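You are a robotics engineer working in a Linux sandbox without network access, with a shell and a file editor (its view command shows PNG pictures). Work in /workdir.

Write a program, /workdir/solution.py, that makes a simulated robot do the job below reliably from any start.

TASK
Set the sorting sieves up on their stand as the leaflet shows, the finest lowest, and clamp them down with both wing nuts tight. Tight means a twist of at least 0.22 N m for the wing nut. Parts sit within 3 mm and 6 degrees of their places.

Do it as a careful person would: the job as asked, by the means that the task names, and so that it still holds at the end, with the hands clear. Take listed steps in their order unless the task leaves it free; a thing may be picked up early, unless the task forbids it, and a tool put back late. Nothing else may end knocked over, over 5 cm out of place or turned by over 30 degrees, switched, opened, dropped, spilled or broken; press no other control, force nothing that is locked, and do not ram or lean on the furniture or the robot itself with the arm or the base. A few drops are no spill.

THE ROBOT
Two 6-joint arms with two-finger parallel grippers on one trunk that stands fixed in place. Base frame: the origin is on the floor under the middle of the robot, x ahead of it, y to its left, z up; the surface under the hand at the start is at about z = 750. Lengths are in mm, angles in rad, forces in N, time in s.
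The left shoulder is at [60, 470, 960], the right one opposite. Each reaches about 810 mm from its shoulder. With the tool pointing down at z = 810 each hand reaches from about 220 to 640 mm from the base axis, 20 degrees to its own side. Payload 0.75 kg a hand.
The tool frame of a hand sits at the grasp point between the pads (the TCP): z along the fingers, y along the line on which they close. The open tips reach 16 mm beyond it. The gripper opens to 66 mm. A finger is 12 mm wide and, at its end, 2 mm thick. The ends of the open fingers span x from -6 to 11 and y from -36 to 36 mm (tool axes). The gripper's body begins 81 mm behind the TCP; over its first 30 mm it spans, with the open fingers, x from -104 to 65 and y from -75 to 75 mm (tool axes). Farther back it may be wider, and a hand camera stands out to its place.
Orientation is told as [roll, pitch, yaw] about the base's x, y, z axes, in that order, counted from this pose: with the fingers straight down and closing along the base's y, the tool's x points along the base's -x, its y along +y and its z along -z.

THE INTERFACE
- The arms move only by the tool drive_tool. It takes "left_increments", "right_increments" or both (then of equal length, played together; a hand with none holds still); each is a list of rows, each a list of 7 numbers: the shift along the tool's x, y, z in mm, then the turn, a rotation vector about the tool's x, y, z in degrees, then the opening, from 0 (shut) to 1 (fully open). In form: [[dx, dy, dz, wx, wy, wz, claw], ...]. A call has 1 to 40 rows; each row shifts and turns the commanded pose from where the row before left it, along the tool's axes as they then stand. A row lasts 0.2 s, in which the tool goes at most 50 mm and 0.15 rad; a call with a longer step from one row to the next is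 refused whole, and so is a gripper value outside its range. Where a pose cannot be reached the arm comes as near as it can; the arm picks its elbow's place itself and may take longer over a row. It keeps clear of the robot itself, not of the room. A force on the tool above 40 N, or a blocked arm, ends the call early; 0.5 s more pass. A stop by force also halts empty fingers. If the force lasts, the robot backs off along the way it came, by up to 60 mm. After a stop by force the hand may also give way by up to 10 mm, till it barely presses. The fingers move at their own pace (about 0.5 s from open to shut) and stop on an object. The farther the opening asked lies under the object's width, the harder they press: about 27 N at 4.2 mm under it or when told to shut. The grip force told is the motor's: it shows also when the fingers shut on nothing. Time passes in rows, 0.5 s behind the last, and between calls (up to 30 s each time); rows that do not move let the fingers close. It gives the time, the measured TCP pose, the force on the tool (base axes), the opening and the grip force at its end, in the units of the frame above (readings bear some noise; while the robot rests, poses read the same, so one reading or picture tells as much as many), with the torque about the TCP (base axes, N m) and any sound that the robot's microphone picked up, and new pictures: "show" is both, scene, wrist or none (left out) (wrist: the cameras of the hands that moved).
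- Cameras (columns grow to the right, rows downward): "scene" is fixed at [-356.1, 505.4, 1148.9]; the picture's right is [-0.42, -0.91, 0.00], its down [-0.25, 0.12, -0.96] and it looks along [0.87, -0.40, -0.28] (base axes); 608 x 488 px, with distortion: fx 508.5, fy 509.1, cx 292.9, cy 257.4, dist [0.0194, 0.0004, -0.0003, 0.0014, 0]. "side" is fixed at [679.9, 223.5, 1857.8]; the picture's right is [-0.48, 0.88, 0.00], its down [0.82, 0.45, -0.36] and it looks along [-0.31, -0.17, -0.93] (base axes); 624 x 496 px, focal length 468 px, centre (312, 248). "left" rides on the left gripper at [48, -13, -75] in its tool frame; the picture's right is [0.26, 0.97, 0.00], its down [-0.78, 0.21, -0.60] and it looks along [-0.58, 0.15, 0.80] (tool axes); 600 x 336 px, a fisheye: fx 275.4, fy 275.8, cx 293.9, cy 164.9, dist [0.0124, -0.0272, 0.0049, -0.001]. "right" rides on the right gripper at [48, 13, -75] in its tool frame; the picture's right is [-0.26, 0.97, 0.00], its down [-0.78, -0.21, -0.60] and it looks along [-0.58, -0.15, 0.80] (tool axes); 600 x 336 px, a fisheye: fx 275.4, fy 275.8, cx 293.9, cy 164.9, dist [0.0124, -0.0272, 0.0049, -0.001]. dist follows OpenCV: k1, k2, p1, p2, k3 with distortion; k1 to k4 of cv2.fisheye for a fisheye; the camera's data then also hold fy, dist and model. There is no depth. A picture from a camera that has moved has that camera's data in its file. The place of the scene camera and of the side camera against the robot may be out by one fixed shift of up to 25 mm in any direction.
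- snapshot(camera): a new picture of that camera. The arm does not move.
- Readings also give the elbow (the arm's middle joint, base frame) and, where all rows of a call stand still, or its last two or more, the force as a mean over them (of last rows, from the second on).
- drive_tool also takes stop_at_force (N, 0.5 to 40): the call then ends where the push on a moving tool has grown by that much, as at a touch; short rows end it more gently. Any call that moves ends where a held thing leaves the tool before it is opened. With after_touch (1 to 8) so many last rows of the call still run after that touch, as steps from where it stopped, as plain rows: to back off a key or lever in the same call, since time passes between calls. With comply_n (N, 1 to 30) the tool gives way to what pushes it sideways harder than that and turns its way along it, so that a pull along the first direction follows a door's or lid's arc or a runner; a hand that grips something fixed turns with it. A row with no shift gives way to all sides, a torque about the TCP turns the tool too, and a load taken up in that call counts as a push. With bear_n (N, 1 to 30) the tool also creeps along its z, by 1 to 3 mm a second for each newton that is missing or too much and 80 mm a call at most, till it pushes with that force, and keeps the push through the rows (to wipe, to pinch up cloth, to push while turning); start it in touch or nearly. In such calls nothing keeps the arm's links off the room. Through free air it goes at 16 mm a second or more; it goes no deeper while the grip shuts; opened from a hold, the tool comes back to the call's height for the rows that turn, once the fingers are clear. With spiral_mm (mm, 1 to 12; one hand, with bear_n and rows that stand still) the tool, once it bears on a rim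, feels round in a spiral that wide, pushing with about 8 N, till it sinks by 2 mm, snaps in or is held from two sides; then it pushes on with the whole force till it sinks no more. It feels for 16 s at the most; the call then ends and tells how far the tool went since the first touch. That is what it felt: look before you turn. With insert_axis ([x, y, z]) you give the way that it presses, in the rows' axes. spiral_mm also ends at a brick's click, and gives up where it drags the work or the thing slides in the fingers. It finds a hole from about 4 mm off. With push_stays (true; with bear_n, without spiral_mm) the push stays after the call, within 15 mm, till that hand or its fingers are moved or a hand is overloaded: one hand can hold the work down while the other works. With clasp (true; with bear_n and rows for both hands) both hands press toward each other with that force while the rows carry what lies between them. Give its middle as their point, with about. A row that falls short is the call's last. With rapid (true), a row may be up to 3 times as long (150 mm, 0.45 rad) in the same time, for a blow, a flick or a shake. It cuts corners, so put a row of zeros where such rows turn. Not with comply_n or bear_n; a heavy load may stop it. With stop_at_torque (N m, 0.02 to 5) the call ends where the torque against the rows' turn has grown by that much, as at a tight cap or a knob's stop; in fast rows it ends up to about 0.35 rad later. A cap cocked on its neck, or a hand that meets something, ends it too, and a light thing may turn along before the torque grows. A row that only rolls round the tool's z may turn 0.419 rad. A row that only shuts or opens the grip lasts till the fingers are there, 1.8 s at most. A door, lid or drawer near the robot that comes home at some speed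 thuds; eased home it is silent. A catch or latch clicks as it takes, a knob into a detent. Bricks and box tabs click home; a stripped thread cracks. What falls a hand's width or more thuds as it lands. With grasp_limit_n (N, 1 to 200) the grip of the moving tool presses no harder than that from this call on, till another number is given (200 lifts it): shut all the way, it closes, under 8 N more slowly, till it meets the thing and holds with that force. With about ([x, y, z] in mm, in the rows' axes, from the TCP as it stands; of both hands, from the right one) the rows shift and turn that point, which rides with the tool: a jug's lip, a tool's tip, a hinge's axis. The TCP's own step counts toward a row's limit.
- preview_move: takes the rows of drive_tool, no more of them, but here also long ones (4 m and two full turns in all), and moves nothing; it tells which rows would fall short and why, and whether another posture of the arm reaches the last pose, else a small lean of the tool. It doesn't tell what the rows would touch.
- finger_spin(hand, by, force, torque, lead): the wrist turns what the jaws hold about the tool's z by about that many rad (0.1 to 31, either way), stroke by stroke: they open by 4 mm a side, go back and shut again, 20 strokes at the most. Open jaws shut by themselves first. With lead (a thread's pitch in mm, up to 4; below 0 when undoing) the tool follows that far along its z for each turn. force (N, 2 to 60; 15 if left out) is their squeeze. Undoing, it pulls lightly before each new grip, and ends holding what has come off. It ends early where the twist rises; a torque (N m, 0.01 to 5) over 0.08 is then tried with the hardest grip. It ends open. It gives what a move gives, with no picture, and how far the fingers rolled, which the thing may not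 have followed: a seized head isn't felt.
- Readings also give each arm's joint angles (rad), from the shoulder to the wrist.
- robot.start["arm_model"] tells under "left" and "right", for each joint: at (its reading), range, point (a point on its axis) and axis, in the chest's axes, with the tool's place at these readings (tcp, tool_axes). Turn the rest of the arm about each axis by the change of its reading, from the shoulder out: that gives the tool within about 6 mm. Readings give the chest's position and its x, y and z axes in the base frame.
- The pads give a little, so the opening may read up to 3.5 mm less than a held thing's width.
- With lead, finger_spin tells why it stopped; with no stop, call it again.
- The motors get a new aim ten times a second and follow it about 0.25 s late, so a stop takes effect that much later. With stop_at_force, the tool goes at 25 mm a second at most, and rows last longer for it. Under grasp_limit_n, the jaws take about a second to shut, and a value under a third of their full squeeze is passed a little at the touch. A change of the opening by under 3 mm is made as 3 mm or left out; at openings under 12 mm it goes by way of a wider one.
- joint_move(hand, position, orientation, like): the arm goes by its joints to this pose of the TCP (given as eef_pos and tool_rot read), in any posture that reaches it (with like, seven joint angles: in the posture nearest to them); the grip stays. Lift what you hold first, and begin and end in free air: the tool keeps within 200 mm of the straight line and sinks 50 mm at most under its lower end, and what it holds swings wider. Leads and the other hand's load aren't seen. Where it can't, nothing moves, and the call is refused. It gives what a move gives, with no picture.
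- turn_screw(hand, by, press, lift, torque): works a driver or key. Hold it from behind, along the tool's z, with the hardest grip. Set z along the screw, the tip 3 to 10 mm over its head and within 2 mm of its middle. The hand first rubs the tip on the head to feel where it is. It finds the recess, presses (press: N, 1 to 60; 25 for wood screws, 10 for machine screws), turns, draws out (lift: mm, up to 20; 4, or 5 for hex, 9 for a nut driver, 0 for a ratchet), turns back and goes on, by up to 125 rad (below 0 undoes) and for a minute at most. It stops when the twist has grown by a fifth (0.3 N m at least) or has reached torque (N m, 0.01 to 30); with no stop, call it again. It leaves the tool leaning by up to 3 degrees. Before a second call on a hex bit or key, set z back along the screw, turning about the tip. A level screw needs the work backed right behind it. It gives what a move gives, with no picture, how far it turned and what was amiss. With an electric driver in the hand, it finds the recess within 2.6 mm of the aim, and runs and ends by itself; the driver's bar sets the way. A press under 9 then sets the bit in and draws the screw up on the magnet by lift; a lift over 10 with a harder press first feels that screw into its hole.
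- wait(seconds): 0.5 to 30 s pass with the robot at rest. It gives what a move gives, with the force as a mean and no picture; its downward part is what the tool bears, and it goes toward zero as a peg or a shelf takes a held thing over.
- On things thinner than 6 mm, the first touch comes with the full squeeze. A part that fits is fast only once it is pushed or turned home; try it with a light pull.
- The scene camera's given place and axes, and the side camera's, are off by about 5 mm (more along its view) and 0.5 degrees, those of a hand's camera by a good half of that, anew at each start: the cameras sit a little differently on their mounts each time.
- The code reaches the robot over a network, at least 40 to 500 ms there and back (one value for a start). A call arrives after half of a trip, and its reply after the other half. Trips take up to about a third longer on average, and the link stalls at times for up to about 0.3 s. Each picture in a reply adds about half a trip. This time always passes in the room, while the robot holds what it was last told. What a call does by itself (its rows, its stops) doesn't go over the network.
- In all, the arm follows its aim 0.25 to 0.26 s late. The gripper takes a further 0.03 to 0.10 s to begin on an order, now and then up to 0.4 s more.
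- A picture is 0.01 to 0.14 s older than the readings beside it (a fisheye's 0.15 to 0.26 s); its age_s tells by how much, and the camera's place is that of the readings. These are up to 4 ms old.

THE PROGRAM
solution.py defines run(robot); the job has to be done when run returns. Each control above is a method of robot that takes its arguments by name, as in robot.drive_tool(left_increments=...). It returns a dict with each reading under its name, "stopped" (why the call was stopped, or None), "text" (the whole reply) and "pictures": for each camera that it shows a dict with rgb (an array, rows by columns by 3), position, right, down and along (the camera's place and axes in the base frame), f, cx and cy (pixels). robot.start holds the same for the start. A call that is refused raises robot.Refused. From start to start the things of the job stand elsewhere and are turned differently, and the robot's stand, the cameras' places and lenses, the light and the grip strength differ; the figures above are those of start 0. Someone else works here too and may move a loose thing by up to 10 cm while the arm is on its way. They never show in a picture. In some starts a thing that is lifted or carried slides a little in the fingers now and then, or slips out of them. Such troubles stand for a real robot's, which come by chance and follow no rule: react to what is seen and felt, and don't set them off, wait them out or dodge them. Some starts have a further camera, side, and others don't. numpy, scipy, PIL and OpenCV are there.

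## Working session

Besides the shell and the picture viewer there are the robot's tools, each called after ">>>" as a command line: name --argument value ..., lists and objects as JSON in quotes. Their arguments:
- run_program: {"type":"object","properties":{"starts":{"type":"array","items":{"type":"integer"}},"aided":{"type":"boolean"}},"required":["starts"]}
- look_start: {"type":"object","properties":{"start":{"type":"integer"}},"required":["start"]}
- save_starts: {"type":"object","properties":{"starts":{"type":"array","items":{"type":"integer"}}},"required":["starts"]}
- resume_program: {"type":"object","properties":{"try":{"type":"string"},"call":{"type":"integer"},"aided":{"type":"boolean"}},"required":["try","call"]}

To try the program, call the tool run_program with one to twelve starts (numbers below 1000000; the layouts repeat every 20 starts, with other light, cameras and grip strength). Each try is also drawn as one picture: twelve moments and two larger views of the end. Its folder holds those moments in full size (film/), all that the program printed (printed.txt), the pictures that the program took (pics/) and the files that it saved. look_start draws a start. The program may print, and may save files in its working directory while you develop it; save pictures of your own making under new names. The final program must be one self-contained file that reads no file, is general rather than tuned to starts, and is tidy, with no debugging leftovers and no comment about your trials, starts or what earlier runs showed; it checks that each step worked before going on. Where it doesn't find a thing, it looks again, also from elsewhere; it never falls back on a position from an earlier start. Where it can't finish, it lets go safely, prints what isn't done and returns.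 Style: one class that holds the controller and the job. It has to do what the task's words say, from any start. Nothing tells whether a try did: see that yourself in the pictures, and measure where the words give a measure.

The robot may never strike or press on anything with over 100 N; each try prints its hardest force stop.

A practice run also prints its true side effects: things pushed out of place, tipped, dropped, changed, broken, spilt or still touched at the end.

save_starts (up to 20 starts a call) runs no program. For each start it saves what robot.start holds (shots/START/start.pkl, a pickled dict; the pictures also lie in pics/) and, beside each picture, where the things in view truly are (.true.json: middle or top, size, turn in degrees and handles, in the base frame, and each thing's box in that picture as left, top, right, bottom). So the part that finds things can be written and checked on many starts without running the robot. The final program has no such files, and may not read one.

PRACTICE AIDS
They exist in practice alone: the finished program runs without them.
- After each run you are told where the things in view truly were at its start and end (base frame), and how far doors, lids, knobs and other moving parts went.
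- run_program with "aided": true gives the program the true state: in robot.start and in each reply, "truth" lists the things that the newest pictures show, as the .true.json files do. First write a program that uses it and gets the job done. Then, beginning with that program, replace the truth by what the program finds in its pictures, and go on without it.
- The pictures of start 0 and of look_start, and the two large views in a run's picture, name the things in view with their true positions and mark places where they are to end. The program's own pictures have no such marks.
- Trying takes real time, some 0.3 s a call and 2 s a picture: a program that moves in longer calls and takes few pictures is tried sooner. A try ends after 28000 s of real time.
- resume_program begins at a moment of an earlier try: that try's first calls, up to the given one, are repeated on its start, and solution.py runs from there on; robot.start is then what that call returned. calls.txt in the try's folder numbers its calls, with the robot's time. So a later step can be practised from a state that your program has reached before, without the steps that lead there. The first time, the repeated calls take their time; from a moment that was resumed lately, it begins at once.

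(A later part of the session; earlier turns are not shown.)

```bash
cd /workdir && cat src/a_geom.py src/b_solids.py src/c_models.py
```

```text
"""Stack the sorting sieves on their stand and clamp them with the yoke and both wing nuts.

The arms' readings are too coarse for this work, so the hand cameras guide it. Solid models of
the things are fitted to the edges in the pictures; the same fits keep each arm calibrated.
One hand works while the other one watches. Lengths are in mm and angles in rad.
"""
import itertools
import math
from types import SimpleNamespace as Record

import cv2
import numpy as np
from scipy.linalg import block_diag
from scipy.ndimage import gaussian_filter1d
from scipy.spatial import ConvexHull
from scipy.spatial.transform import Rotation

DEG = math.pi / 180
X, Y, Z = np.eye(3)
HANDS = ('left', 'right')
SIDE = {'left': 1, 'right': -1}
OTHER = {'left': 'right', 'right': 'left'}


# ---------------------------------------------------------------- poses

def unit(v):
    return v / (np.linalg.norm(v, axis=-1, keepdims=True) + 1e-12)


def norm(v):
    return float(np.linalg.norm(v))


def wrap(angle, period=2 * math.pi):
    return (angle + period / 2) % period - period / 2


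def heading(v):
    return math.atan2(v[1], v[0])


def compass(angle):
    return np.array([math.cos(angle), math.sin(angle), 0.0])


def turn(vector):
    return cv2.Rodrigues(np.asarray(vector, float))[0]


def turn_vector(R):
    return Rotation.from_matrix(R).as_rotvec()


def turn_between(a, b):
    axis = np.cross(a, b)
    return turn(unit(axis) * math.atan2(norm(axis), np.dot(a, b)))


def pose(R=np.eye(3), p=(0, 0, 0)):
    T = np.eye(4)
    T[:3, :3], T[:3, 3] = R, p
    return T


def upright(p, yaw=0.0):
    return pose(turn(yaw * Z), p)


def inverse(T):
    return pose(T[:3, :3].T, -T[:3, :3].T @ T[:3, 3])


def carry(T, points):
    return np.asarray(points, float) @ T[:3, :3].T + T[:3, 3]


def shifted(T, shift):
    return pose(T[:3, :3], T[:3, 3] + shift)


def nudged(T, twist):
    """T shifted by twist[:3] and turned about its own origin by twist[3:] (base axes)."""
    return pose(turn(twist[3:]) @ T[:3, :3], T[:3, 3] + twist[:3])


def gap(A, B):
    """The twist that nudges A onto B."""
    return np.r_[B[:3, 3] - A[:3, 3], turn_vector(B[:3, :3] @ A[:3, :3].T)]


def lever(offset):
    """Maps a body's twist about one point to its twist about a point that far from there."""
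    A = np.eye(6)
    A[:3, 3:] = np.cross(np.eye(3), offset).T
    return A


def spread(shift, tilt, R=np.eye(3)):
    """Covariance of a twist with these standard deviations along and about the axes R."""
    B = block_diag(R * np.asarray(shift, float), R * np.asarray(tilt, float))
    return B @ B.T


def hand_axes(yaw, lean=0.0, toward=None):
    """Tool axes: fingers down, turned by yaw, their tips then swung by lean toward a heading."""
    toward = yaw if toward is None else toward
    return turn(lean * np.cross(compass(toward), Z)) @ turn(yaw * Z) @ np.diag([-1.0, 1.0, -1.0])


# ---------------------------------------------------------------- the arms

UPPER_ARM, UPPER_ARM_CRANK, FOREARM, WRIST_TO_TCP = 305.85, 0.196, 300.0, 199.75
SHOULDER = {hand: np.array([60.0, 470.0 * SIDE[hand], 960.0]) for hand in HANDS}
JOINT_SIGN = {'left': np.array([-1, 1, 1, -1, 1, -1]), 'right': np.ones(6)}
JOINT_LOW = np.array([-2.0, -1.2, 0.42, -1.9, 0.28, -2.95])
JOINT_HIGH = np.array([2.0, 1.19, 2.9, 1.9, 2.1, 2.95])
FULL_OPENING = 66.0
LEAST_STEP = 1.1  # the motors ignore smaller changes of the commanded pose
USUAL_SAG = np.array([0.0, 12.0, 9.0, 0.0, 1.0, 0.0]) / 1000
FRICTION_LAG = np.array([4.0, 10.0, 8.0, 2.0, 2.0, 4.5]) / 1000
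JOINT_SCATTER = np.array([1.5, 2.0, 3.0, 0.5, 0.5, 1.5]) / 1000
MOUNT = {hand: pose(Rotation.from_matrix([[0.256 * s, -0.777, -0.575], [0.967, 0.206 * s, 0.153 * s],
                                          [0.0, -0.595, 0.8035]]).as_matrix(), (48.4, -12.8 * s, -74.7))
         for hand, s in SIDE.items()}
# How far off these may be: the arm's foot, its joints' zeros, the camera's mount, and a rest
# that changes with the posture.
ARM_ERRORS = np.array([12, 12, 2.5, 0.004, 0.004, 0.02] + [0.03] * 6
                      + [3] * 3 + [0.006] * 3 + [0.7] * 3 + [0.0025] * 3)


def chain(hand, q):
    """The tool's pose, and a point on each joint's axis with that axis."""
    waist = turn(q[0] * Z)
    elbow = SHOULDER[hand] + waist @ turn((q[1] + UPPER_ARM_CRANK) * Y) @ (UPPER_ARM * Z)
    fore = waist @ turn((q[1] + q[2] - math.pi / 2) * Y)
    wrist = elbow + FOREARM * fore[:, 0]
    bent = fore @ turn(q[3] * X) @ turn(q[4] * Y)
    R = bent @ turn(q[5] * X) @ turn(math.pi / 2 * Y)
    points = np.array([SHOULDER[hand], SHOULDER[hand], elbow, wrist, wrist, wrist])
    axes = np.array([Z, waist[:, 1], waist[:, 1], fore[:, 0], bent[:, 1], bent[:, 0]])
    return pose(R, wrist + WRIST_TO_TCP * R[:, 2]), points, axes


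def tool_pose(hand, q):
    return chain(hand, q)[0]


def jacobian(hand, q, at):
    """The twist of a frame at this point of the hand for each joint's turn."""
    _, points, axes = chain(hand, q)
    return np.vstack([np.cross(axes, at - points).T, axes.T])


def joints_at(hand, T):
    """The joint angles, elbow up, that come nearest to the tool pose T."""
    d = T[:3, 3] - WRIST_TO_TCP * T[:3, 2] - SHOULDER[hand]
    cosine = min(1.0, max(-1.0, (d @ d - UPPER_ARM ** 2 - FOREARM ** 2) / (2 * UPPER_ARM * FOREARM)))
    bend = math.acos(cosine)
    lean = (math.atan2(math.hypot(d[0], d[1]), d[2])
            - math.atan2(FOREARM * math.sin(bend), UPPER_ARM + FOREARM * cosine))
    fore = turn(heading(d) * Z) @ turn((lean + bend - math.pi / 2) * Y)
    M = fore.T @ T[:3, :3] @ turn(-math.pi / 2 * Y)
    return np.array([heading(d), lean - UPPER_ARM_CRANK, bend + UPPER_ARM_CRANK,
                     math.atan2(M[1, 0], -M[2, 0]), math.acos(min(1.0, max(-1.0, M[0, 0]))),
                     math.atan2(M[0, 1], M[0, 2])])


def joint_room(q):
    """How far the nearest joint is from the end of its working range."""
    return float(np.minimum(q - JOINT_LOW, JOINT_HIGH - q).min())


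def fewest_joints(J, error):
    """The joint steps that undo most of an error, given that each joint that moves also scatters."""
    def outcome(chosen):
        step = np.zeros(6)
        step[chosen] = np.linalg.solve(J[:, chosen].T @ J[:, chosen] + 100 * np.eye(len(chosen)), J[:, chosen].T @ error)
        return norm(error - J @ step) ** 2 + ((J * JOINT_SCATTER)[:, chosen] ** 2).sum(), step

    subsets = (list(c) for n in range(1, 7) for c in itertools.combinations(range(6), n))
    return min(map(outcome, subsets), key=lambda result: result[0])[1]


def eased(length, pace):
    """Shares of a way, one for each row, with a gentle start and a gentler end."""
    for count in itertools.count(1):
        k = np.arange(count)
        steps = np.minimum(pace, np.minimum(9.0 * (k + 1), 2.5 * (count - k) ** 1.7))
        if steps.sum() >= length:
            return np.cumsum(steps) / steps.sum()


# ---------------------------------------------------------------- solids

def stroke(a, b, pitch):
    """Points about pitch apart between a and b."""
    n = max(1, round(norm(b - a) / pitch))
    return a + np.outer((np.arange(n) + 0.5) / n, b - a)


def solid(corners, planes, edges, paint, radius=None, ends=None, hollow=False):
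    """A convex piece. Each row of its edges holds a point, the edge's way and both faces' normals."""
    middle = corners.mean(0)
    return Record(corners=corners, planes=np.array(planes), edges=np.array(edges), paint=paint,
                  middle=middle, size=np.linalg.norm(corners - middle, axis=1).max(),
                  radius=radius, ends=ends, hollow=hollow)


def hull(corners, paint=None, pitch=4.0):
    corners = np.array(corners, float)
    mesh = ConvexHull(corners)
    edges = []
    for i, neighbours in enumerate(mesh.neighbors):
        for j in neighbours[neighbours > i]:
            first, second = mesh.equations[[i, j], :3]
            if first @ second < 0.999:
                a, b = corners[np.intersect1d(mesh.simplices[i], mesh.simplices[j])]
                edges += [(p, unit(b - a), first, second) for p in stroke(a, b, pitch)]
    return solid(corners, np.unique(mesh.equations.round(5), axis=0), edges, paint)


def box(xs, ys, zs, paint=None, pitch=4.0):
    return hull(list(itertools.product(xs, ys, zs)), paint, pitch)


def drum(radius, low, high, paint=None, y=0.0, count=48, hollow=False):
    """An upright cylinder; a hollow one is a hole in another piece."""
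    ring = np.array([compass(a) for a in np.arange(count) * 2 * math.pi / count])
    ends = np.array([[0, y, low], [0, y, high]], float)
    out = -1 if hollow else 1
    edges = [(end + radius * r, np.cross(Z, r), out * r, up)
             for end, up in zip(ends, (-Z, Z)) for r in ring]
    facets = np.array([compass(a) for a in np.arange(32) * math.pi / 16])
    planes = [(*r, -0.995 * radius - r[1] * y) for r in facets] + [(0, 0, -1, low), (0, 0, 1, -high)]
    return solid(np.vstack([end + radius * facets for end in ends]), planes, edges, paint, radius, ends, hollow)


def edges_seen(piece, eye):
    """Points on the piece's edges that face the eye, the way out across each, and if it is outline."""
    points, way, first, second = piece.edges.transpose(1, 0, 2)
    sight = unit(eye - points)
    front = np.stack([(first * sight).sum(1), (second * sight).sum(1)]) > 0
    out = unit(np.cross(way, sight))
    out *= np.sign((out * (first + second)).sum(1) + 1e-9)[:, None]
    keep, outline = front.any(0), ~front.all(0)
    if piece.hollow:
        share = (piece.ends[1, 2] - points[:, 2]) / np.maximum(sight[:, 2], 1e-3)
        keep &= np.linalg.norm(points + share[:, None] * sight - piece.ends[1], axis=1) < piece.radius + 0.01
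    points, out, outline = points[keep], out[keep], outline[keep]
    if piece.radius and not piece.hollow and norm((eye - piece.ends[0])[:2]) > piece.radius * 1.02:
        to_eye = eye - piece.ends[0]
        half = math.acos(piece.radius / norm(to_eye[:2]))
        axis = stroke(*piece.ends, min(4.0, norm(piece.ends[1] - piece.ends[0]) / 5))
        for side in (compass(heading(to_eye) + half), compass(heading(to_eye) - half)):
            points = np.vstack([points, axis + piece.radius * side])
            out = np.vstack([out, np.tile(side, (len(axis), 1))])
            outline = np.r_[outline, np.ones(len(axis), bool)]
    return points, out, outline


def hides(piece, T, eye, points, grown=0.0):
    """Which points the piece, at T and grown by so much, hides from the eye."""
    back = inverse(T)
    start = piece.planes[:, :3] @ carry(back, eye) + piece.planes[:, 3] - grown
    end = carry(back, points) @ piece.planes[:, :3].T + piece.planes[:, 3] - grown
    crossing = start / np.where(np.abs(start - end) < 1e-9, 1e-9, start - end)
    enter = np.where(start > 0, np.where(end < 0, crossing, 2.0), 0.0).max(1)
    leave = np.where((start <= 0) & (end > 0), crossing, 1.0).min(1)
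    return enter < leave


def half_sphere(step):
    rings = [(up, 4 * max(1, round(math.pi / 2 / step * math.cos(up)))) for up in np.arange(0, 1.56, step)]
    return np.array([Z] + [math.cos(up) * compass(2 * math.pi * k / count) + math.sin(up) * Z
                           for up, count in rings for k in range(count)])


WAYS = half_sphere(7.5 * DEG)


def span(points, berth=0.0):
    """From where to where the points, with this berth round them, reach along each of WAYS."""
    along = points @ WAYS.T
    return np.array([[along.min(0) - berth, along.max(0) + berth]], np.float32)


def extent(bodies, berth=0.0):
    """The spans of all pieces of these (pieces, pose) pairs."""
    return np.vstack([span(carry(T, piece.corners), berth)
                      for pieces, T in bodies for piece in pieces if not piece.hollow])


def clearance(a, b):
    """A lower bound of the distance between two extents."""
    return float(np.maximum(a[:, None, 0] - b[:, 1], b[:, 0] - a[:, None, 1]).max(2).min())


# ---------------------------------------------------------------- the kit and the hands

TABLE_TOP, BOARD_TOP = 750.0, 759.0
BOARD_HALF = np.array([114.8, 320.0])
STAND_ON_BOARD = np.array([50.0, 0.0, 0.0])
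PLATE_HEIGHT, ROD_OFFSET, ROD_HEIGHT = 11.5, 58.0, 158.0
SIEVE_RADIUS, SIEVE_HEIGHT, FOOT_RADIUS, FOOT_HEIGHT = 38.0, 34.3, 34.0, 6.3
LID_HEIGHT, KNOB_RADIUS, KNOB_TOP = 10.0, 8.0, 30.0
YOKE_HALF, YOKE_HEIGHT = np.array([15.9, 71.9]), 10.0
HUB_RADIUS, HUB_HEIGHT, WING_HALF = 7.2, 10.0, 1.5
NUT_MIDDLE, NUT_ROCKS = np.array([0.0, 0.0, 9.25]), 19 * DEG
WING = [(6.5, 2.5), (11.5, 3.2), (17.3, 11.5), (17.4, 16.0), (15.0, 18.5), (11.5, 18.5), (6.5, 9.5)]

BOARD = [box((-BOARD_HALF[0], BOARD_HALF[0]), (-BOARD_HALF[1], BOARD_HALF[1]), (-0.9, -0.7), 'wood', 8)]
STAND = [box((-49.9, 49.9), (-79.6, 79.6), (0, PLATE_HEIGHT), 'slate', 4),
         drum(39.6, PLATE_HEIGHT, 17.0, 'steel'), drum(36.0, PLATE_HEIGHT, 17.0, 'steel', hollow=True),
         *(drum(2.95, PLATE_HEIGHT, ROD_HEIGHT - 1.5, 'steel', side * ROD_OFFSET, 8) for side in (-1, 1))]
LID = [drum(SIEVE_RADIUS, FOOT_HEIGHT, LID_HEIGHT, 'white', count=72), drum(FOOT_RADIUS, 0, FOOT_HEIGHT + 1, 'grey'),
       drum(KNOB_RADIUS, LID_HEIGHT, KNOB_TOP, 'white', count=16)]
YOKE = [box((-YOKE_HALF[0], YOKE_HALF[0]), (-YOKE_HALF[1], YOKE_HALF[1]), (0, YOKE_HEIGHT), 'red', 3),
        drum(10.1, 0, YOKE_HEIGHT, 'steel', 0, 24, True),
        *(drum(3.7, 0, YOKE_HEIGHT, 'steel', side * ROD_OFFSET, 12, True) for side in (-1, 1))]
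NUT = [drum(HUB_RADIUS, 0, HUB_HEIGHT, 'steel', count=32),
       *(hull([(side * r, y, z) for r, z in WING for y in (-WING_HALF, WING_HALF)], 'steel', 1.3)
         for side in (-1, 1))]


# Round the board: the table, the board's body, and room left to the stock box and the goods
# behind it and to the leaflet beside it.
GROUND = [box((-900, 900), (-900, 900), (-60, TABLE_TOP - BOARD_TOP), pitch=999),
          box((-BOARD_HALF[0], BOARD_HALF[0]), (-BOARD_HALF[1], BOARD_HALF[1]), (-9, 0), pitch=999)]
SURROUNDINGS = [hull([(x, y, z) for x, y in ((106, -288), (126, 90), (480, 90), (480, -310)) for z in (0, 131)], pitch=999),
                hull([(x, y, z) for x, y in ((-100, -436), (-50, -622), (370, -514), (318, -320)) for z in (0, 256)], pitch=999),
                hull([(x, y, z) for x, z in ((135, 0), (135, 12), (400, 110), (400, 0)) for y in (60, 600)], pitch=999),
                box((70, 400), (340, 600), (0, 60), pitch=999)]
PLATFORM = [box((-300, 205), (-700, 700), (700, 835), pitch=999)]


def sieve(paint):
    return [drum(SIEVE_RADIUS, FOOT_HEIGHT, SIEVE_HEIGHT, paint, count=72), drum(FOOT_RADIUS, 0, FOOT_HEIGHT + 1, paint)]


def finger(side):
    """One finger of the shut hand as three pieces, the tip first."""
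    sections = [(16, -1, 8.84, 0, 2), (-37, -20, 19.2, 5.1, 25.1), (-44, -24, 25, 6, 28),
                (-55, -24, 26, 7, 28), (-61, -18, 19, 7, 29), (-82, -18, 21, 7, 29)]
    corners = [[(x, side * y, z) for x in (x0, x1) for y in (y0, y1)] for z, x0, x1, y0, y1 in sections]
    return [hull(np.vstack(corners[a:b]), 'black', pitch) for a, b, pitch in ((0, 2, 1.5), (1, 5, 9), (4, 6, 9))]


FINGERS = {side: finger(side) for side in (-1, 1)}
FINGERTIP = np.array([3.9, 0.0, 16.0])
PALM = {hand: [hull([(x, y, z) for z in (-108, -81) for side in (-1, 1)
                     for x, y in ((-33, side * 25), (37, side * 25), (-20, side * 75), (24, side * 75))], pitch=10),
               box((30, 66), (-13 * SIDE[hand] - 14, -13 * SIDE[hand] + 14), (-100, -70), pitch=10),
               box((-106, -52), (-24, 24), (-152, -104), pitch=10),
               box((-60, 32), (-32, 32), (-225, -108), pitch=10)] for hand in HANDS}


def hand_solids(hand, T, opening):
    """The hand as (pieces, pose) pairs: both fingers, then the palm."""
    return [(FINGERS[side], T @ pose(p=side * opening / 2 * Y)) for side in (-1, 1)] + [(PALM[hand], T)]
```

```bash
cd /workdir && cat src/d_vision.py src/d_w.py src/e_plan.py
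```

```text
# ---------------------------------------------------------------- pictures

# Each paint as seen beside the board's wood: a stretch in the plane of log(red / green) and
# log(blue / green), its width, and the range of log brightness.
PAINTS = {
    'wood': ((0.04, -0.12), (-0.09, 0.09), 0.07, (-0.7, 0.7)),
    'slate': ((-0.2, 0.2), (-0.36, 0.37), 0.08, (-4.0, 0.25)),
    'grey': ((-0.14, 0.12), (-0.31, 0.31), 0.07, (-0.7, 1.5)),
    'white': ((-0.13, 0.11), (-0.26, 0.26), 0.07, (-0.3, 1.5)),
    'green': ((-0.5, -0.12), (-1.7, -0.3), 0.17, (-2.0, 1.0)),
    'yellow': ((-0.1, -0.38), (0.15, -1.9), 0.14, (-2.0, 1.0)),
    'blue': ((-0.45, 0.58), (-1.4, 1.05), 0.13, (-2.0, 1.0)),
    'black': ((-0.2, 0.2), (-0.3, 0.3), 0.3, (-4.0, -0.3)),
    'red': ((0.35, 0.17), (1.3, 0.0), 0.16, (-2.0, 1.0)),
}
STRONG_PAINTS = ('wood', 'slate', 'green', 'yellow', 'blue', 'red')
USUAL_WOOD = np.array([160.0, 128.0, 95.0])
EDGE_GAMMA = 1.6


def new_view(shot, T, wood):
    return Record(rgb=np.asarray(shot['rgb'], np.float32), focal=np.array([shot['f'], shot['fy']]),
                  centre=np.array([shot['cx'], shot['cy']]), dist=np.array(shot['dist']), T=T, wood=wood, hands=[])


def tint(rgb, wood):
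    """Two chroma values and the brightness of colours, all as logarithms relative to the wood."""
    rel = np.log(rgb + 10.0) - np.log(wood + 10.0)
    return np.stack([rel[..., 0] - rel[..., 1], rel[..., 2] - rel[..., 1]], -1), rel.mean(-1)


def looks_like(paint, rgb, wood):
    a, b, width, (dark, bright) = (np.array(v) for v in PAINTS[paint])
    chroma, light = tint(rgb, wood)
    along = np.clip((chroma - a) @ (b - a) / ((b - a) @ (b - a)), 0, 1)
    off = np.linalg.norm(chroma - a - along[..., None] * (b - a), axis=-1) / width
    if paint == 'slate':
        off *= np.clip(2.0 + 2.5 * light, 0, 1)
    return np.exp(-0.5 * (off ** 2 + ((light - np.clip(light, dark, bright)) / 0.15) ** 2))


def lens_angle(view, angle):
    return angle * np.polyval([*view.dist[::-1], 1.0], np.minimum(angle, 1.4) ** 2)


def project(view, points):
    local = (points - view.T[:3, 3]) @ view.T[:3, :3]
    off_axis = np.hypot(local[..., 0], local[..., 1]) + 1e-9
    scale = lens_angle(view, np.arctan2(off_axis, local[..., 2])) / off_axis
    return local[..., :2] * scale[..., None] * view.focal + view.centre


def in_frame(view, pixels, border=4):
    rows, columns = view.rgb.shape[:2]
    return ((pixels > border).all(-1) & (pixels < [columns - 1 - border, rows - 1 - border]).all(-1)
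            & (np.linalg.norm(pixels - view.centre, axis=-1) < columns / 2 - 4 - border))


def sample(view, pixels):
    pixels = pixels.astype(np.float32)
    return cv2.remap(view.rgb, pixels[..., 0], pixels[..., 1], cv2.INTER_LINEAR,
                     borderMode=cv2.BORDER_REPLICATE)


def in_sight(view, points, things):
    """Which points lie in the picture, hidden neither by a hand nor by one of the things."""
    eye = view.T[:3, 3]
    seen = in_frame(view, project(view, points))
    rays = unit(points - eye)
    hands = [(pieces, view.T @ T, grown) for pieces, T, grown in view.hands]
    for pieces, T, grown in hands + [(t.pieces, t.T, -0.3) for t in things]:
        for piece in pieces:
            if not piece.hollow:
                miss = np.linalg.norm(np.cross(rays, carry(T, piece.middle) - eye), axis=1)
                near = seen & (miss < piece.size + 2 * abs(grown))
                if near.any():
                    seen[near] = ~hides(piece, T, eye, points[near], grown)
    return seen


def expected_edges(view, thing, things):
    """The thing's edge points in sight, where they fall and how they shift across the edge."""
    eye = view.T[:3, 3]
    parts = [edges_seen(piece, carry(inverse(thing.T), eye)) for piece in thing.pieces]
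    paint = np.concatenate([[piece.paint] * len(part[0]) for piece, part in zip(thing.pieces, parts)])
    points, out, outline = (np.concatenate(column) for column in zip(*parts))
    points, out = carry(thing.T, points), out @ thing.T[:3, :3].T
    seen = in_sight(view, points, things)
    points, out = points[seen], out[seen]
    pixels = project(view, points)
    flow = np.stack([project(view, points + 0.01 * axis) - pixels for axis in (X, Y, Z)], 2) / 0.01
    along = unit(np.einsum('nij,nj->ni', flow, np.cross(out, points - eye)))
    across = along[:, ::-1] * [1, -1]
    across *= np.sign((np.einsum('nij,nj->ni', flow, out) * across).sum(1))[:, None]
    return Record(view=view, thing=thing, points=points, pixels=pixels, along=along, across=across,
                  slope=np.einsum('ni,nij->nj', across, flow), outline=outline[seen], paint=paint[seen],
                  weight=np.where(outline[seen], 1.0, 0.35))


def scan(edges, reach):
    """Rate each pixel within reach across the expected edges as the true edge."""
    edges.steps = np.arange(-reach, reach + 1)
    lines = edges.pixels[:, None] + edges.across[:, None] * np.arange(-reach - 2, reach + 3)[:, None]
    colours = sum(sample(edges.view, lines + side * edges.along[:, None]) for side in (-1, 0, 1)) / 3

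    def contrast(values):
        change = (values[:, 3:-1] - values[:, 1:-3]) / 2
        grey = change.mean(2, keepdims=True)
        return np.sqrt(grey[..., 0] ** 2 + 3 * ((change - grey) ** 2).sum(2))

    strength = contrast(colours)
    edges.sharp = contrast((colours / 255) ** EDGE_GAMMA)
    edges.rating = strength ** 2 / (strength ** 2 + 30) * (0.6 + 0.4 * strength / (strength + 25))
    for paint in set(edges.paint) & set(PAINTS):
        rows = edges.paint == paint
        like = looks_like(paint, colours[rows], edges.view.wood)
        edges.rating[rows] *= 0.1 + 0.9 * like[:, :-4]
        if paint in STRONG_PAINTS:
            edges.rating[rows] *= np.where(edges.outline[rows, None], 1 - 0.7 * like[:, 4:], 0.1 + 0.9 * like[:, 4:])
    return edges


def nearest_edge(edges, sigma):
    """For each scanned point, the offset of the likeliest edge and the trust in it."""
    sharp, rows = edges.sharp, np.arange(len(edges.points))
    peaks = (sharp[:, 1:-1] >= sharp[:, :-2]) & (sharp[:, 1:-1] > sharp[:, 2:])
    score = peaks * edges.rating[:, 1:-1] * np.exp(-0.5 * (edges.steps[1:-1] / sigma) ** 2)
    best = score.argmax(1) + 1
    before, at, after = (sharp[rows, best + k] for k in (-1, 0, 1))
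    offset = edges.steps[best] + np.clip(0.5 * (before - after) / (before - 2 * at + after - 1e-9), -0.5, 0.5)
    return offset, edges.rating[rows, best] * (score.max(1) > 0)


def edge_jacobian(edges, movers):
    """How far each edge point moves across its edge with the twists of the movers (views, things)."""
    J = np.zeros((len(edges.points), 6 * len(movers)))
    for k, mover in enumerate(movers):
        if mover is edges.view or mover is edges.thing:
            moment = np.cross(edges.points - mover.T[:3, 3], edges.slope)
            J[:, 6 * k:6 * k + 6] = np.c_[edges.slope, moment] * (1 if mover is edges.thing else -1)
    return J


def all_edges(pairs, things):
    found = (expected_edges(view, thing, things) for view, thing in pairs)
    return [edges for edges in found if len(edges.points)]


def search_pose(mover, cov, pairs, things, seed):
    """Move one view or thing, by a narrowing random search, to where outlines match best."""
    rng, start, weight = np.random.default_rng(seed), mover.T, np.linalg.inv(cov)
    for share in (1.0, 0.25):
        found = all_edges(pairs, things)
        if not found:
            return
        telling = np.concatenate([e.outline & (e.paint != 'steel') | (e.thing is mover) for e in found])
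        J = np.vstack([edge_jacobian(e, [mover]) for e in found])[telling]
        if len(J) < 12:
            return
        mean, scatter = np.zeros(6), cov * (1.5 * share) ** 2
        blur = float(np.median(np.sqrt((J @ scatter * J).sum(1))))
        reach = int(np.clip(3 * blur, 6, 50))
        rating = np.vstack([scan(e, reach).rating for e in found])[telling]
        rating[:, [0, -1]] = 0
        for _ in range(8):
            if blur < 0.9:
                break
            width = max(1.0, 0.4 * blur)
            soft = np.tanh(gaussian_filter1d(rating, width, axis=1, mode='constant') * width)
            tries = rng.multivariate_normal(mean, scatter, 500, check_valid='ignore')
            hits = np.clip(np.rint(tries @ J.T).astype(int) + reach, 0, 2 * reach)
            total = tries + gap(start, mover.T)
            score = soft[np.arange(len(J)), hits].sum(1) - 0.7 * (total @ weight * total).sum(1)
            best = tries[np.argsort(-score)[:40]]
            mean, scatter = best.mean(0), 1.2 * np.cov(best.T)
            blur = float(np.median(np.sqrt((J @ scatter * J).sum(1))))
        mover.T = nudged(mover.T, mean)


def refine_poses(movers, priors, cov, pairs, things, sigmas=(2.5, 1.6, 1.1, 0.8, 0.8)):
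    """Fit the movers together to the nearest edges; gives their covariance afterwards."""
    weight = information = np.linalg.inv(cov)
    for sigma in sigmas:
        found = [scan(e, 8) for e in all_edges(pairs, things)]
        if not found:
            break
        offset, trust = (np.concatenate(c) for c in zip(*(nearest_edge(e, 1.5 * sigma) for e in found)))
        trust = trust * np.concatenate([e.weight for e in found])
        J = np.vstack([edge_jacobian(e, movers) for e in found])
        away = np.concatenate([gap(prior, mover.T) for prior, mover in zip(priors, movers)])
        step = np.zeros(len(away))
        for _ in range(4):
            w = trust / (1 + ((offset - J @ step) / sigma) ** 2) ** 2
            information = J.T @ (J * w[:, None]) + weight
            step = np.linalg.solve(information, J.T @ (w * offset) - weight @ away)
        for mover, twist in zip(movers, step.reshape(-1, 6)):
            mover.T = nudged(mover.T, twist)
    return np.linalg.inv(information)


def agreement(pairs, things):
    """The share of the edges that the pictures confirm, and how many points of them were in sight."""
    confirmed = count = 0
    for edges in all_edges(pairs, things):
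        offset, trust = nearest_edge(scan(edges, 4), 1.2)
        confirmed += edges.weight @ (np.minimum(2 * trust, 1) * np.exp(-(offset / 1.5) ** 4))
        count += edges.weight.sum()
    return confirmed / max(count, 10), round(count)


def fit_pose(mover, cov, pairs, things, searches=1):
    """Fit one view or thing, from where it is and after wider searches, and keep the best fit."""
    prior, fits = mover.T, []
    for seed in range(searches + 1):
        mover.T = prior
        if seed:
            search_pose(mover, cov, pairs, things, seed)
        after = refine_poses([mover], [prior], cov, pairs, things)
        (share, count), away = agreement(pairs, things), gap(prior, mover.T)
        fits.append(Record(T=mover.T, cov=after, share=share, count=count,
                           merit=share - 0.7 * away @ np.linalg.solve(cov, away) / max(count, 30)))
    best = max(fits, key=lambda fit: fit.merit)
    mover.T = best.T
    return best


def ground_grid(T, xs, ys, height):
    """Points over a grid in the level frame T, at this height."""
    grid = carry(T, np.stack([*np.meshgrid(xs, ys, indexing='ij'), np.zeros((len(xs), len(ys)))], -1))
    grid[..., 2] = height
    return grid


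def overhead(view, grid, things):
    """The picture laid out on the grid, and where it shows the grid."""
    coarse = grid[::3, ::3]
    seen = in_sight(view, coarse.reshape(-1, 3), things).reshape(coarse.shape[:2])
    seen = cv2.erode(seen.astype(np.uint8), np.ones((2, 2), np.uint8), anchor=(0, 0))
    seen = seen.repeat(3, 0).repeat(3, 1)[:grid.shape[0], :grid.shape[1]]
    return sample(view, project(view, grid)), seen > 0


def resting_nuts(spot, ground):
    """The poses in which a nut can rest with its middle over a spot."""
    for yaw in np.arange(0, 360, 15) * DEG:
        for roll in (-NUT_ROCKS, 0.0, NUT_ROCKS):
            R = turn(yaw * Z) @ turn(90 * DEG * X) @ turn(roll * Z)
            yield pose(R, np.r_[spot[:2], ground + HUB_RADIUS] - R @ NUT_MIDDLE)
        if yaw < math.pi:
            yield upright(np.r_[spot[:2], ground], yaw)


def slide_into_place(view, thing, things, reach):
    """Shift a thing along the ground to where its edges match the picture best; gives how well."""
    edges = expected_edges(view, thing, things)
    if len(edges.points) < 20:
        return 0.0
    steps = np.arange(-reach, reach + 0.1, 0.8)
    shifts = np.stack(np.meshgrid(steps, steps, [0.0]), -1).reshape(-1, 3)
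    hits = np.rint(shifts @ edges.slope.T).astype(int)
    span = int(np.abs(hits).max())
    score = scan(edges, span).rating[np.arange(len(edges.points)), hits + span] @ edges.weight
    thing.T = shifted(thing.T, shifts[score.argmax()])
    return score.max() / (edges.weight.sum() + 30)


# ---------------------------------------------------------------- planning

OPENING = {'sieve': 26.0, 'lid': 40.0, 'yoke': 54.0, 'nut': 50.0}
HOVER = {'sieve': 14.0, 'lid': 14.0, 'yoke': 29.0, 'nut': 14.0}
APPROACH = 45.0
REST = {hand: pose(hand_axes(-0.5 * side), (320, 330 * side, 1000)) for hand, side in SIDE.items()}


def tips_at(point, R):
    return pose(R, np.asarray(point, float) - R @ FINGERTIP)


def grasps(kind):
    """Tool poses, in a part's own frame, that hold it, each with how little it is liked."""
    for lean in np.arange(-50, 51, 10) * DEG:
        if kind == 'sieve':
            for side in (-1, 1):
                point = (9 * math.sin(lean), side * (SIEVE_RADIUS - 1.5), SIEVE_HEIGHT - 15 * math.cos(lean))
                yield tips_at(point, hand_axes(0.0, lean)), lean ** 2
        elif kind == 'lid':
            R = hand_axes(0.0, lean)
            yield tips_at(20 * Z + 4 * R[:, 2], R), lean ** 2
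        elif kind == 'yoke':
            for along in (-30, 0, 30):
                point = (0, along, 1.5 + 5 * abs(math.sin(lean)))
                yield tips_at(point, hand_axes(90 * DEG, lean)), lean ** 2 + (along / 50) ** 2
    if kind == 'nut':
        for lean in np.arange(-90, 91, 10) * DEG:
            R = hand_axes(90 * DEG, lean)
            yield tips_at(14 * Z + 6 * R[:, 2], R), lean ** 2


def alike(kind, T):
    """The poses in which a part fills the same room as at T."""
    count = 24 if kind in ('sieve', 'lid') else 2
    return [T @ upright((0, 0, 0), 2 * math.pi * k / count) for k in range(count)]


def backed_off(T, distance=APPROACH):
    """The tool pose from which T is approached: back along the fingers and up."""
    return shifted(T, distance * unit(Z - T[:3, 2]))


def within_reach(hand, T):
    return norm(T[:3, 3] - WRIST_TO_TCP * T[:3, 2] - SHOULDER[hand]) < UPPER_ARM + FOREARM + 25


def strain(q):
    """How awkward a posture is: without end outside the joints' ranges, great near their ends."""
    if joint_room(q) < 0:
        return math.inf
    return float(np.exp(-np.minimum(q - JOINT_LOW, JOINT_HIGH - q) / [0.1, 0.1, 0.35, 0.2, 0.2, 0.1]).sum())


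def stride(a, b):
    """The length of a move between two postures, in mm of the hand's way or their like in turning."""
    return norm((b - a) * [500, 500, 400, 280, 280, 280])


def stopovers(hand, q):
    """The posture q, and others that have the hand higher or nearer to the robot."""
    T = tool_pose(hand, q)
    inward = compass(heading(SHOULDER[hand] - T[:3, 3]))
    shifts = itertools.product((0, 50, 110, 175), (0, 50, 100), (0, 90))
    others = [joints_at(hand, shifted(T, up * Z - back * X + near * inward)) for up, back, near in shifts][1:]
    return [q] + [other for other in others if joint_room(other) > 0]


def paced(postures, pace):
    """One posture for each row along a way through these."""
    marks = np.cumsum([0] + [stride(a, b) + 1e-6 for a, b in zip(postures, postures[1:])])
    at = eased(marks[-1], pace) * marks[-1]
    return list(np.stack([np.interp(at, marks, joint) for joint in np.transpose(postures)], 1))


def is_lying(part):
    return abs(part.T[2, 2]) < 0.8


def squared(part):
    """The pose that a part is gripped as: a nut that has rocked onto a wing counts as level."""
    if part.kind == 'nut' and is_lying(part):
        return part.T @ upright((0, 0, 0), wrap(-math.atan2(part.T[2, 0], part.T[2, 1]), math.pi))
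    return part.T


def doubt_at_rest(part, shift):
    """The covariance of a resting part's pose."""
    doubt = spread((shift, shift, 0.3), (0.005, 0.005, 0.08 if part.kind in ('yoke', 'nut') else 1e-4))
    return doubt + spread(0, (0, 0, 0.1), part.T[:3, :3]) if part.kind == 'nut' else doubt


def doubt_in_hand(part, shift):
    return spread(shift, np.array([1, 1, 1 if part.kind in ('yoke', 'nut') else 0.01]) * shift / 35, part.T[:3, :3])
```

```bash
cd /workdir && cat src/f_core.py src/g_move.py src/i_job.py
```

```text
# ---------------------------------------------------------------- the controller

class Setback(Exception):
    """A step did not work out."""


class SieveJob:
    """Drives both arms, keeps track of the things and does the job."""

    def __init__(self, robot):
        self.robot = robot
        self.things, self.anchors = [], []
        self.arms = {hand: Record(
            claw=1.0, held=None, mount=MOUNT[hand], wood=USUAL_WOOD, last_seen=None,
            lag={way: USUAL_SAG - way * FRICTION_LAG for way in (1, -1)}, aim=None,
            errors=np.zeros(24), cov=np.diag(ARM_ERRORS ** 2)) for hand in HANDS}
        self.read(robot.start)

    # ------------------------------------------------------------ where the hands are

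    def read(self, reply):
        self.reply = reply
        for hand, arm in self.arms.items():
            R = Rotation.from_euler('xyz', reply[hand + '_tool_rot']).as_matrix() @ hand_axes(0.0)
            arm.read = pose(R, reply[hand + '_eef_pos'])
            arm.q = joints_at(hand, arm.read)
            arm.opening = reply[hand + '_grip_width']
            arm.force = np.array(reply.get(hand + '_mean force', reply[hand + '_ft_force']))
            arm.moment = np.array(reply[hand + '_moment'])

    def camera(self, hand, q=None):
        """The true pose of a hand's camera at these joint readings."""
        arm = self.arms[hand]
        foot, joints, mount, rest = arm.errors.reshape(4, 6)
        shoulder = pose(p=SHOULDER[hand])
        T = nudged(shoulder, foot) @ inverse(shoulder) @ tool_pose(hand, (arm.q if q is None else q) + joints)
        return nudged(T @ MOUNT[hand] @ nudged(pose(), mount), rest)

    def tool(self, hand, q=None):
        return self.camera(hand, q) @ inverse(self.arms[hand].mount)

    def solids(self, hand):
        return hand_solids(hand, self.tool(hand), self.arms[hand].opening)

    def joints_for(self, hand, T):
        """The joint readings at which the tool truly has the pose T."""
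        arm = self.arms[hand]
        foot, joints, mount, rest = arm.errors.reshape(4, 6)
        shoulder = pose(p=SHOULDER[hand])
        flange = nudged(T @ arm.mount, -rest) @ inverse(MOUNT[hand] @ nudged(pose(), mount))
        return joints_at(hand, shoulder @ inverse(nudged(shoulder, foot)) @ flange) - joints

    # ------------------------------------------------------------ looking

    def picture(self, hand):
        arm, shot = self.arms[hand], self.robot.snapshot(camera=hand)['pictures'][hand]
        view = arm.view = new_view(shot, self.camera(hand), arm.wood)
        view.hand = hand
        for parts, grown in ((self.solids(hand)[:2], 0.8), (self.solids(OTHER[hand]), 3.0)):
            view.hands += [(pieces, inverse(view.T) @ T, grown) for pieces, T in parts]
        return view

    def find_fingers(self, hand, views):
        """Find how the camera sits on the hand from pictures that show the fingers wide open."""
        blend = Record(**vars(views[0]))
        blend.rgb, blend.T, blend.hands = np.mean([view.rgb for view in views], axis=0), MOUNT[hand], []
        fingers = [Record(pieces=pieces, T=T) for pieces, T in hand_solids(hand, pose(), FULL_OPENING)[:2]]
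        pairs = [(blend, Record(pieces=one.pieces[:1], T=one.T)) for one in fingers]
        self.arms[hand].mount = fit_pose(blend, spread(3, 0.003), pairs, fingers, 4).T

    def camera_doubt(self, hand):
        """How the camera's pose depends on the arm's errors, and its covariance."""
        arm, T = self.arms[hand], self.camera(hand)
        if arm.last_seen is not None:
            kept = np.r_[np.ones(18), np.full(6, math.exp(-0.03 - norm(arm.q - arm.last_seen) / 0.5))]
            arm.errors *= kept
            arm.cov = arm.cov * np.outer(kept, kept) + np.diag((1 - kept ** 2) * ARM_ERRORS ** 2)
        arm.last_seen = arm.q
        H = np.hstack([lever(T[:3, 3] - SHOULDER[hand]), jacobian(hand, arm.q + arm.errors[6:12], T[:3, 3]),
                       block_diag(T[:3, :3], T[:3, :3]), np.eye(6)])
        return H, H @ arm.cov @ H.T

    def calibrate(self, view, H, before, after):
        """Learn the arm's errors from where a picture was truly taken."""
        arm = self.arms[view.hand]
        gain = arm.cov @ H.T @ np.linalg.inv(before)
        for _ in range(3):
            arm.errors += gain @ gap(self.camera(view.hand), view.T)
        arm.cov -= gain @ (before - after) @ gain.T

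    def note_wood(self, view):
        grid = ground_grid(self.board.T, np.arange(-100, 101, 10), np.arange(-305, 306, 10), BOARD_TOP).reshape(-1, 3)
        seen = grid[in_sight(view, grid, self.things[1:])]
        if len(seen) > 60:
            view.wood = self.arms[view.hand].wood = np.median(sample(view, project(view, seen)[None])[0], axis=0)

    def look(self, hand):
        """Take a picture and find from the board and the stand where it was taken."""
        H, cov = self.camera_doubt(hand)
        view = self.picture(hand)
        self.note_wood(view)
        searches = 4 if np.trace(cov[3:, 3:]) > 0.015 ** 2 else 1
        view.fit = fit_pose(view, cov, [(view, thing) for thing in self.anchors], self.things, searches)
        if view.fit.share > 0.55 and view.fit.count > 25 * searches:
            self.calibrate(view, H, cov, view.fit.cov)
        view.T = self.camera(hand)
        return view

    # ------------------------------------------------------------ moving

    def take_over(self, hand):
        """Make the commanded pose known, at the start or after a stop, by setting it where the arm is."""
        arm = self.arms[hand]
        arm.aim = tool_pose(hand, arm.q - (arm.lag[1] + arm.lag[-1]) / 2)
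        angles = Rotation.from_matrix(arm.aim[:3, :3] @ hand_axes(0.0)).as_euler('xyz')
        self.read(self.robot.joint_move(hand=hand, position=arm.aim[:3, 3].tolist(), orientation=angles.tolist()))

    def play(self, hand, aims, **options):
        """Send the commanded pose through these poses; gives why it stopped early, if it did."""
        arm, steps = self.arms[hand], []
        for start, end in zip([arm.aim] + aims, aims):
            twist = gap(start, end)
            rolls = norm(twist[:3]) < 1e-6 and norm(np.cross(twist[3:], end[:3, 2])) < 1e-6
            count = max(1, math.ceil(max(norm(twist[:3]) / 49, norm(twist[3:]) / (0.41 if rolls else 0.148))))
            steps += [nudged(start, twist * (k + 1) / count) for k in range(count)]
        for first in range(0, len(steps), 40):
            chunk = [arm.aim] + steps[first:first + 40]
            moves = [inverse(a) @ b for a, b in zip(chunk, chunk[1:])]
            rows = [np.r_[m[:3, 3], turn_vector(m[:3, :3]) / DEG, arm.claw].round(7).tolist() for m in moves]
            self.read(self.robot.drive_tool(**{hand + '_increments': rows}, **options))
            arm.aim = chunk[-1]
            stopped = self.reply['stopped']
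            if stopped:
                self.take_over(hand)
                return stopped
        return None

    def follow(self, hand, path, learn=True, **options):
        """Go through these joint readings, each joint's aim leading by what its friction holds back."""
        arm, aims, way = self.arms[hand], [], np.zeros(6)
        if min(map(joint_room, path)) < min(joint_room(arm.q), 0) - 0.04:
            raise Setback(f'the {hand} arm does not reach that far')
        for before, q in zip([arm.q] + path, path):
            way = np.where(np.abs(q - before) > 1e-5, np.sign(q - before), way)
            lag = (arm.lag[1] * (1 + way) + arm.lag[-1] * (1 - way)) / 2
            aims.append(tool_pose(hand, q - lag))
        if len(aims) == 1 and norm(gap(arm.aim, aims[0])[:3]) < LEAST_STEP:
            aims.insert(0, shifted(aims[0], 2 * LEAST_STEP * Z))
        stopped = self.play(hand, aims, **options)
        if learn and not stopped:
            miss = np.clip(arm.q - path[-1], -0.02, 0.02)
            for sign in (1, -1):
                arm.lag[sign] += np.r_[0.5 * (way == sign)[:3] + 0.1 * (way == -sign)[:3], [0.3] * 3] * miss
        return stopped

    def glide(self, hand, T, pace=30.0, **options):
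        """Go straight to a tool pose, easing in and out; pace is in mm a row."""
        start = self.tool(hand)
        twist = gap(start, T)
        length = max(norm(twist[:3]), 280 * norm(twist[3:]))
        path = [self.joints_for(hand, nudged(start, twist * share)) for share in eased(length, pace)]
        return self.follow(hand, path, **options)

    def settle(self, hand, T, point=FINGERTIP, slack=(0.6, 1.2, 0.02), tries=5):
        """Bring a point of the hand to where the pose T puts it, moving as few joints as will do.

        slack is what may remain of the error sideways, in height and in turn."""
        arm = self.arms[hand]
        scale = 1 / np.repeat(slack, (2, 1, 3))
        for attempt in range(tries + 1):
            here = self.tool(hand) @ pose(p=point)
            error = gap(here, T @ pose(p=point)) * scale
            if max(norm(error[:2]), abs(error[2]), norm(error[3:])) < 1:
                return True
            if attempt < tries:
                self.follow(hand, [arm.q + fewest_joints(jacobian(hand, arm.q, here[:3, 3]) * scale[:, None], error)])
        return False

    def fingers(self, hand, opening, **options):
        arm = self.arms[hand]
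        arm.claw = float(np.clip(opening / FULL_OPENING, 0, 1))
        self.play(hand, [arm.aim], **options)


    # ------------------------------------------------------------ finding ways

    def arm_extent(self, hand, q, opening=None):
        """The room that an arm takes: fingers, palm, links, and what it holds."""
        arm, T = self.arms[hand], self.tool(hand, q)
        *fingers, palm = hand_solids(hand, T, arm.opening if opening is None else opening)
        joints = chain(hand, q + arm.errors[6:12])[1]
        held = [(arm.held.pieces, T @ arm.grip)] if arm.held and opening is None else []
        return np.vstack([extent(fingers + held), extent([palm], 5), span(joints[1:3], 45), span(joints[2:4], 42)])

    def room_extent(self, without=()):
        """The room that the things take; the table and the board come first."""
        things = [(thing.pieces, thing.T) for thing in self.things[1:] if not any(thing is one for one in without)]
        return extent([(GROUND + SURROUNDINGS, self.board.T), (PLATFORM, pose())] + things)

    def effort(self, hand, T, opening, room):
        """How awkward it is to come to the tool pose T and work there."""
        if not within_reach(hand, T):
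            return math.inf
        total = 0.0
        for there in (T, backed_off(T)):
            q = self.joints_for(hand, there)
            total += strain(q) / 2
            if total == math.inf:
                break
            arm = self.arm_extent(hand, q, opening)
            free = min(clearance(arm, room[2:]), clearance(arm[6:], room[:2]))
            total += math.exp(-free / 6) if free > 0.5 else math.inf
        return total

    def route(self, hand, goal, room):
        """A clear way to a posture, as the postures along it, or None."""
        def free(q):
            return clearance(self.arm_extent(hand, q), room)

        def is_clear(a, b):
            key = a.tobytes() + b.tobytes()
            if key not in checked:
                steps = np.random.default_rng(0).permutation(np.linspace(a, b, 2 + int(stride(a, b) / 22)))
                checked[key] = all(free(q) > min(14, *(0.7 * there - 1 + 0.07 * stride(q, end) for end, there in ends))
                                   for q in steps)
            return checked[key]

        start, checked = self.arms[hand].q, {}
        ends = [(start, min(free(start), 1.5 * free(start))), (goal, max(free(goal), 0))]
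        ways = [[start, a, b, goal] for a, b in itertools.product(stopovers(hand, start), stopovers(hand, goal))]
        ways.sort(key=lambda way: sum(map(stride, way, way[1:])))
        return next((way for way in ways if all(is_clear(way[k], way[k + 1]) for k in (2, 0, 1))), None)

    def travel(self, hand, T, pace=44.0):
        """Go to a tool pose round all obstacles; the other arm makes way if it has to."""
        goal, other, held = self.joints_for(hand, T), OTHER[hand], [self.arms[hand].held]
        for last in (False, True):
            beside = self.arm_extent(other, self.arms[other].q) + np.float32([[-8], [8]])
            way = self.route(hand, goal, np.vstack([self.room_extent(held), beside]))
            if way:
                stopped = self.follow(hand, paced(way, pace))
                if stopped:
                    raise Setback(f'the {hand} arm was stopped: {stopped}')
                return
            if last or T is REST[hand]:
                raise Setback(f'no clear way for the {hand} arm')
            self.travel(other, REST[other])

    def best_move(self, part, start, goals, hands=HANDS):
        """The easiest way for one hand to take a part from a start pose to one of the goals, or None."""
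        room, best = self.room_extent([part]), Record(effort=math.inf)
        for hand, (grasp, dislike) in itertools.product(hands, sorted(grasps(part.kind), key=lambda g: g[1])):
            total, chosen = dislike, []
            for poses in (alike(part.kind, start), goals):
                if total < best.effort:
                    efforts = [self.effort(hand, T @ grasp, OPENING[part.kind], room) for T in poses]
                    total += min(efforts)
                    chosen.append(poses[int(np.argmin(efforts))])
            if total < best.effort:
                best = Record(effort=total, hand=hand, grasp=grasp, start=chosen[0], goal=chosen[1])
        return best if best.effort < math.inf else None

    def best_post(self, hand, part, goal, worker_poses):
        """The tool pose from which a hand best watches the other one bring a part to the goal."""
        arm, worker = self.arms[hand], OTHER[hand]
        room = np.vstack([self.room_extent([part]), extent([(part.pieces, shifted(goal, HOVER[part.kind] * Z))], 10)]
                         + [self.arm_extent(worker, self.joints_for(worker, T), OPENING[part.kind])
                            + np.float32([[-20], [20]]) for T in worker_poses])
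        placed = Record(pieces=part.pieces, T=shifted(goal, 8 * Z))
        target = carry(placed.T, 5 * Z)
        worker_eye = unit(carry(worker_poses[0], MOUNT[worker][:3, 3]) - target)
        blocking = [Record(pieces=pieces, T=T) for pieces, T in hand_solids(worker, shifted(worker_poses[0], 8 * Z), 20)]
        blocking += [thing for thing in self.things if thing is not part]
        marks = np.vstack([carry(placed.T, piece.edges[::4, 0]) for piece in part.pieces])
        plate = carry(self.stand.T, STAND[0].edges[::6, 0] + 12 * Z)
        options = []
        for toward, lean, roll, distance in itertools.product(
                np.arange(-10, 131, 20) * -SIDE[hand] * DEG, np.arange(15, 91, 15) * DEG,
                np.arange(-135, 181, 45) * DEG, (160, 200, 250)):
            R = hand_axes(toward + roll, lean, toward)
            sight = R @ unit(np.array([-0.42, 0.1 * SIDE[hand], 0.9]))
            T = pose(R, target - distance * sight - R @ arm.mount[:3, 3])
            if 0.2 < -sight[2] < 0.8 and within_reach(hand, T):
                q = self.joints_for(hand, T)
                options.append((strain(q) + distance / 150 + 3 * (sight[2] + 0.4) ** 2 + (sight @ worker_eye) ** 4
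                                + stride(q, arm.q) / 2000, q, T))
        best, view = (math.inf, None), Record(**vars(arm.view))
        view.hands = view.hands[:2]
        for cost, q, T in sorted(options, key=lambda option: option[0]):
            if cost >= best[0]:
                break
            if clearance(self.arm_extent(hand, q, FULL_OPENING), room) > 12:
                view.T = self.camera(hand, q)
                cost += 2 * (1 - in_sight(view, marks, blocking).mean()) + 1 - in_sight(view, plate, blocking).mean()
                best = min(best, (cost, T), key=lambda option: option[0])
        if best[1] is None:
            raise Setback(f'no place to watch from for the {hand} hand')
        return best[1]

    # ------------------------------------------------------------ fetching a part

    def find_nut(self, nut, spot, ground, views):
        """Try each way a nut can rest near a spot, in the first of the views, and fit the best ones."""
        tried = []
        for nut.T in resting_nuts(spot, ground):
            tried.append((slide_into_place(views[0], nut, self.things, 6), nut.T))
        fits = []
        for _, nut.T in sorted(tried, key=lambda one: -one[0])[:6]:
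            fits.append(fit_pose(nut, doubt_at_rest(nut, 1.5), [(view, nut) for view in views], self.things, 0))
        best = max(fits, key=lambda fit: fit.share * fit.count / (fit.count + 30))
        nut.T = best.T
        return best

    def pick(self, part, move):
        hand, arm = move.hand, self.arms[move.hand]
        spin = inverse(squared(part)) @ move.start
        arm.claw = 1.0
        self.travel(hand, backed_off(move.start @ move.grasp))
        before = part.T
        fit = fit_pose(part, doubt_at_rest(part, 3), [(self.look(hand), part)], self.things, 2)
        print('part', gap(before, part.T), fit.share, fit.count)
        if fit.share < 0.4:
            raise Setback(f'the {part.name} is no longer where it was')
        T = squared(part) @ spin @ move.grasp
        self.fingers(hand, OPENING[part.kind])
        self.glide(hand, backed_off(T, 7), 15)
        self.glide(hand, T, 15)
        self.settle(hand, T, slack=(1.5, 1.5, 0.04), tries=2)
        print('at grasp', gap(T, self.tool(hand)))
        self.fingers(hand, 0)
        arm.held, arm.grip = part, inverse(self.tool(hand)) @ part.T @ spin
        arm.grip[1, 3] = inverse(move.grasp)[1, 3]
        self.glide(hand, backed_off(T, 30), 15)

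    def measure(self, hand, doubt):
        """See with both hands' cameras how the held part sits in the fingers."""
        arm = self.arms[hand]
        part = arm.held
        part.T = prior = self.tool(hand) @ arm.grip
        views = [self.look(one) for one in HANDS]
        fit = fit_pose(part, doubt, [(view, part) for view in views], self.things, 3)
        refine_poses([part] + views, [prior] + [view.T for view in views],
                     block_diag(doubt, spread(1, 0.004), spread(1, 0.004)),
                     list(itertools.product(views, self.anchors + [part])), self.things)
        arm.grip = inverse(self.tool(hand)) @ part.T
        return fit

    def steer(self, hand, T, heights, learn=True):
        """Bring the held part to these heights over T; the waist and the elbow, which stick, stay still."""
        arm, nimble = self.arms[hand], [1, 3, 4, 5]
        here = self.tool(hand) @ arm.grip
        scale = 1 / np.array([0.3, 0.3, 0.3, 0.03, 0.03, 0.005 if arm.held.kind == 'yoke' else 0.1])
        J = jacobian(hand, arm.q, here[:3, 3])[:, nimble] * scale[:, None]
        path = np.tile(arm.q, (len(heights), 1))
        for q, height in zip(path, heights):
            q[nimble] += np.linalg.lstsq(J, gap(here, shifted(T, height * Z)) * scale, rcond=None)[0]
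        self.follow(hand, list(path), learn=learn)
        return gap(T, self.tool(hand) @ arm.grip)
```

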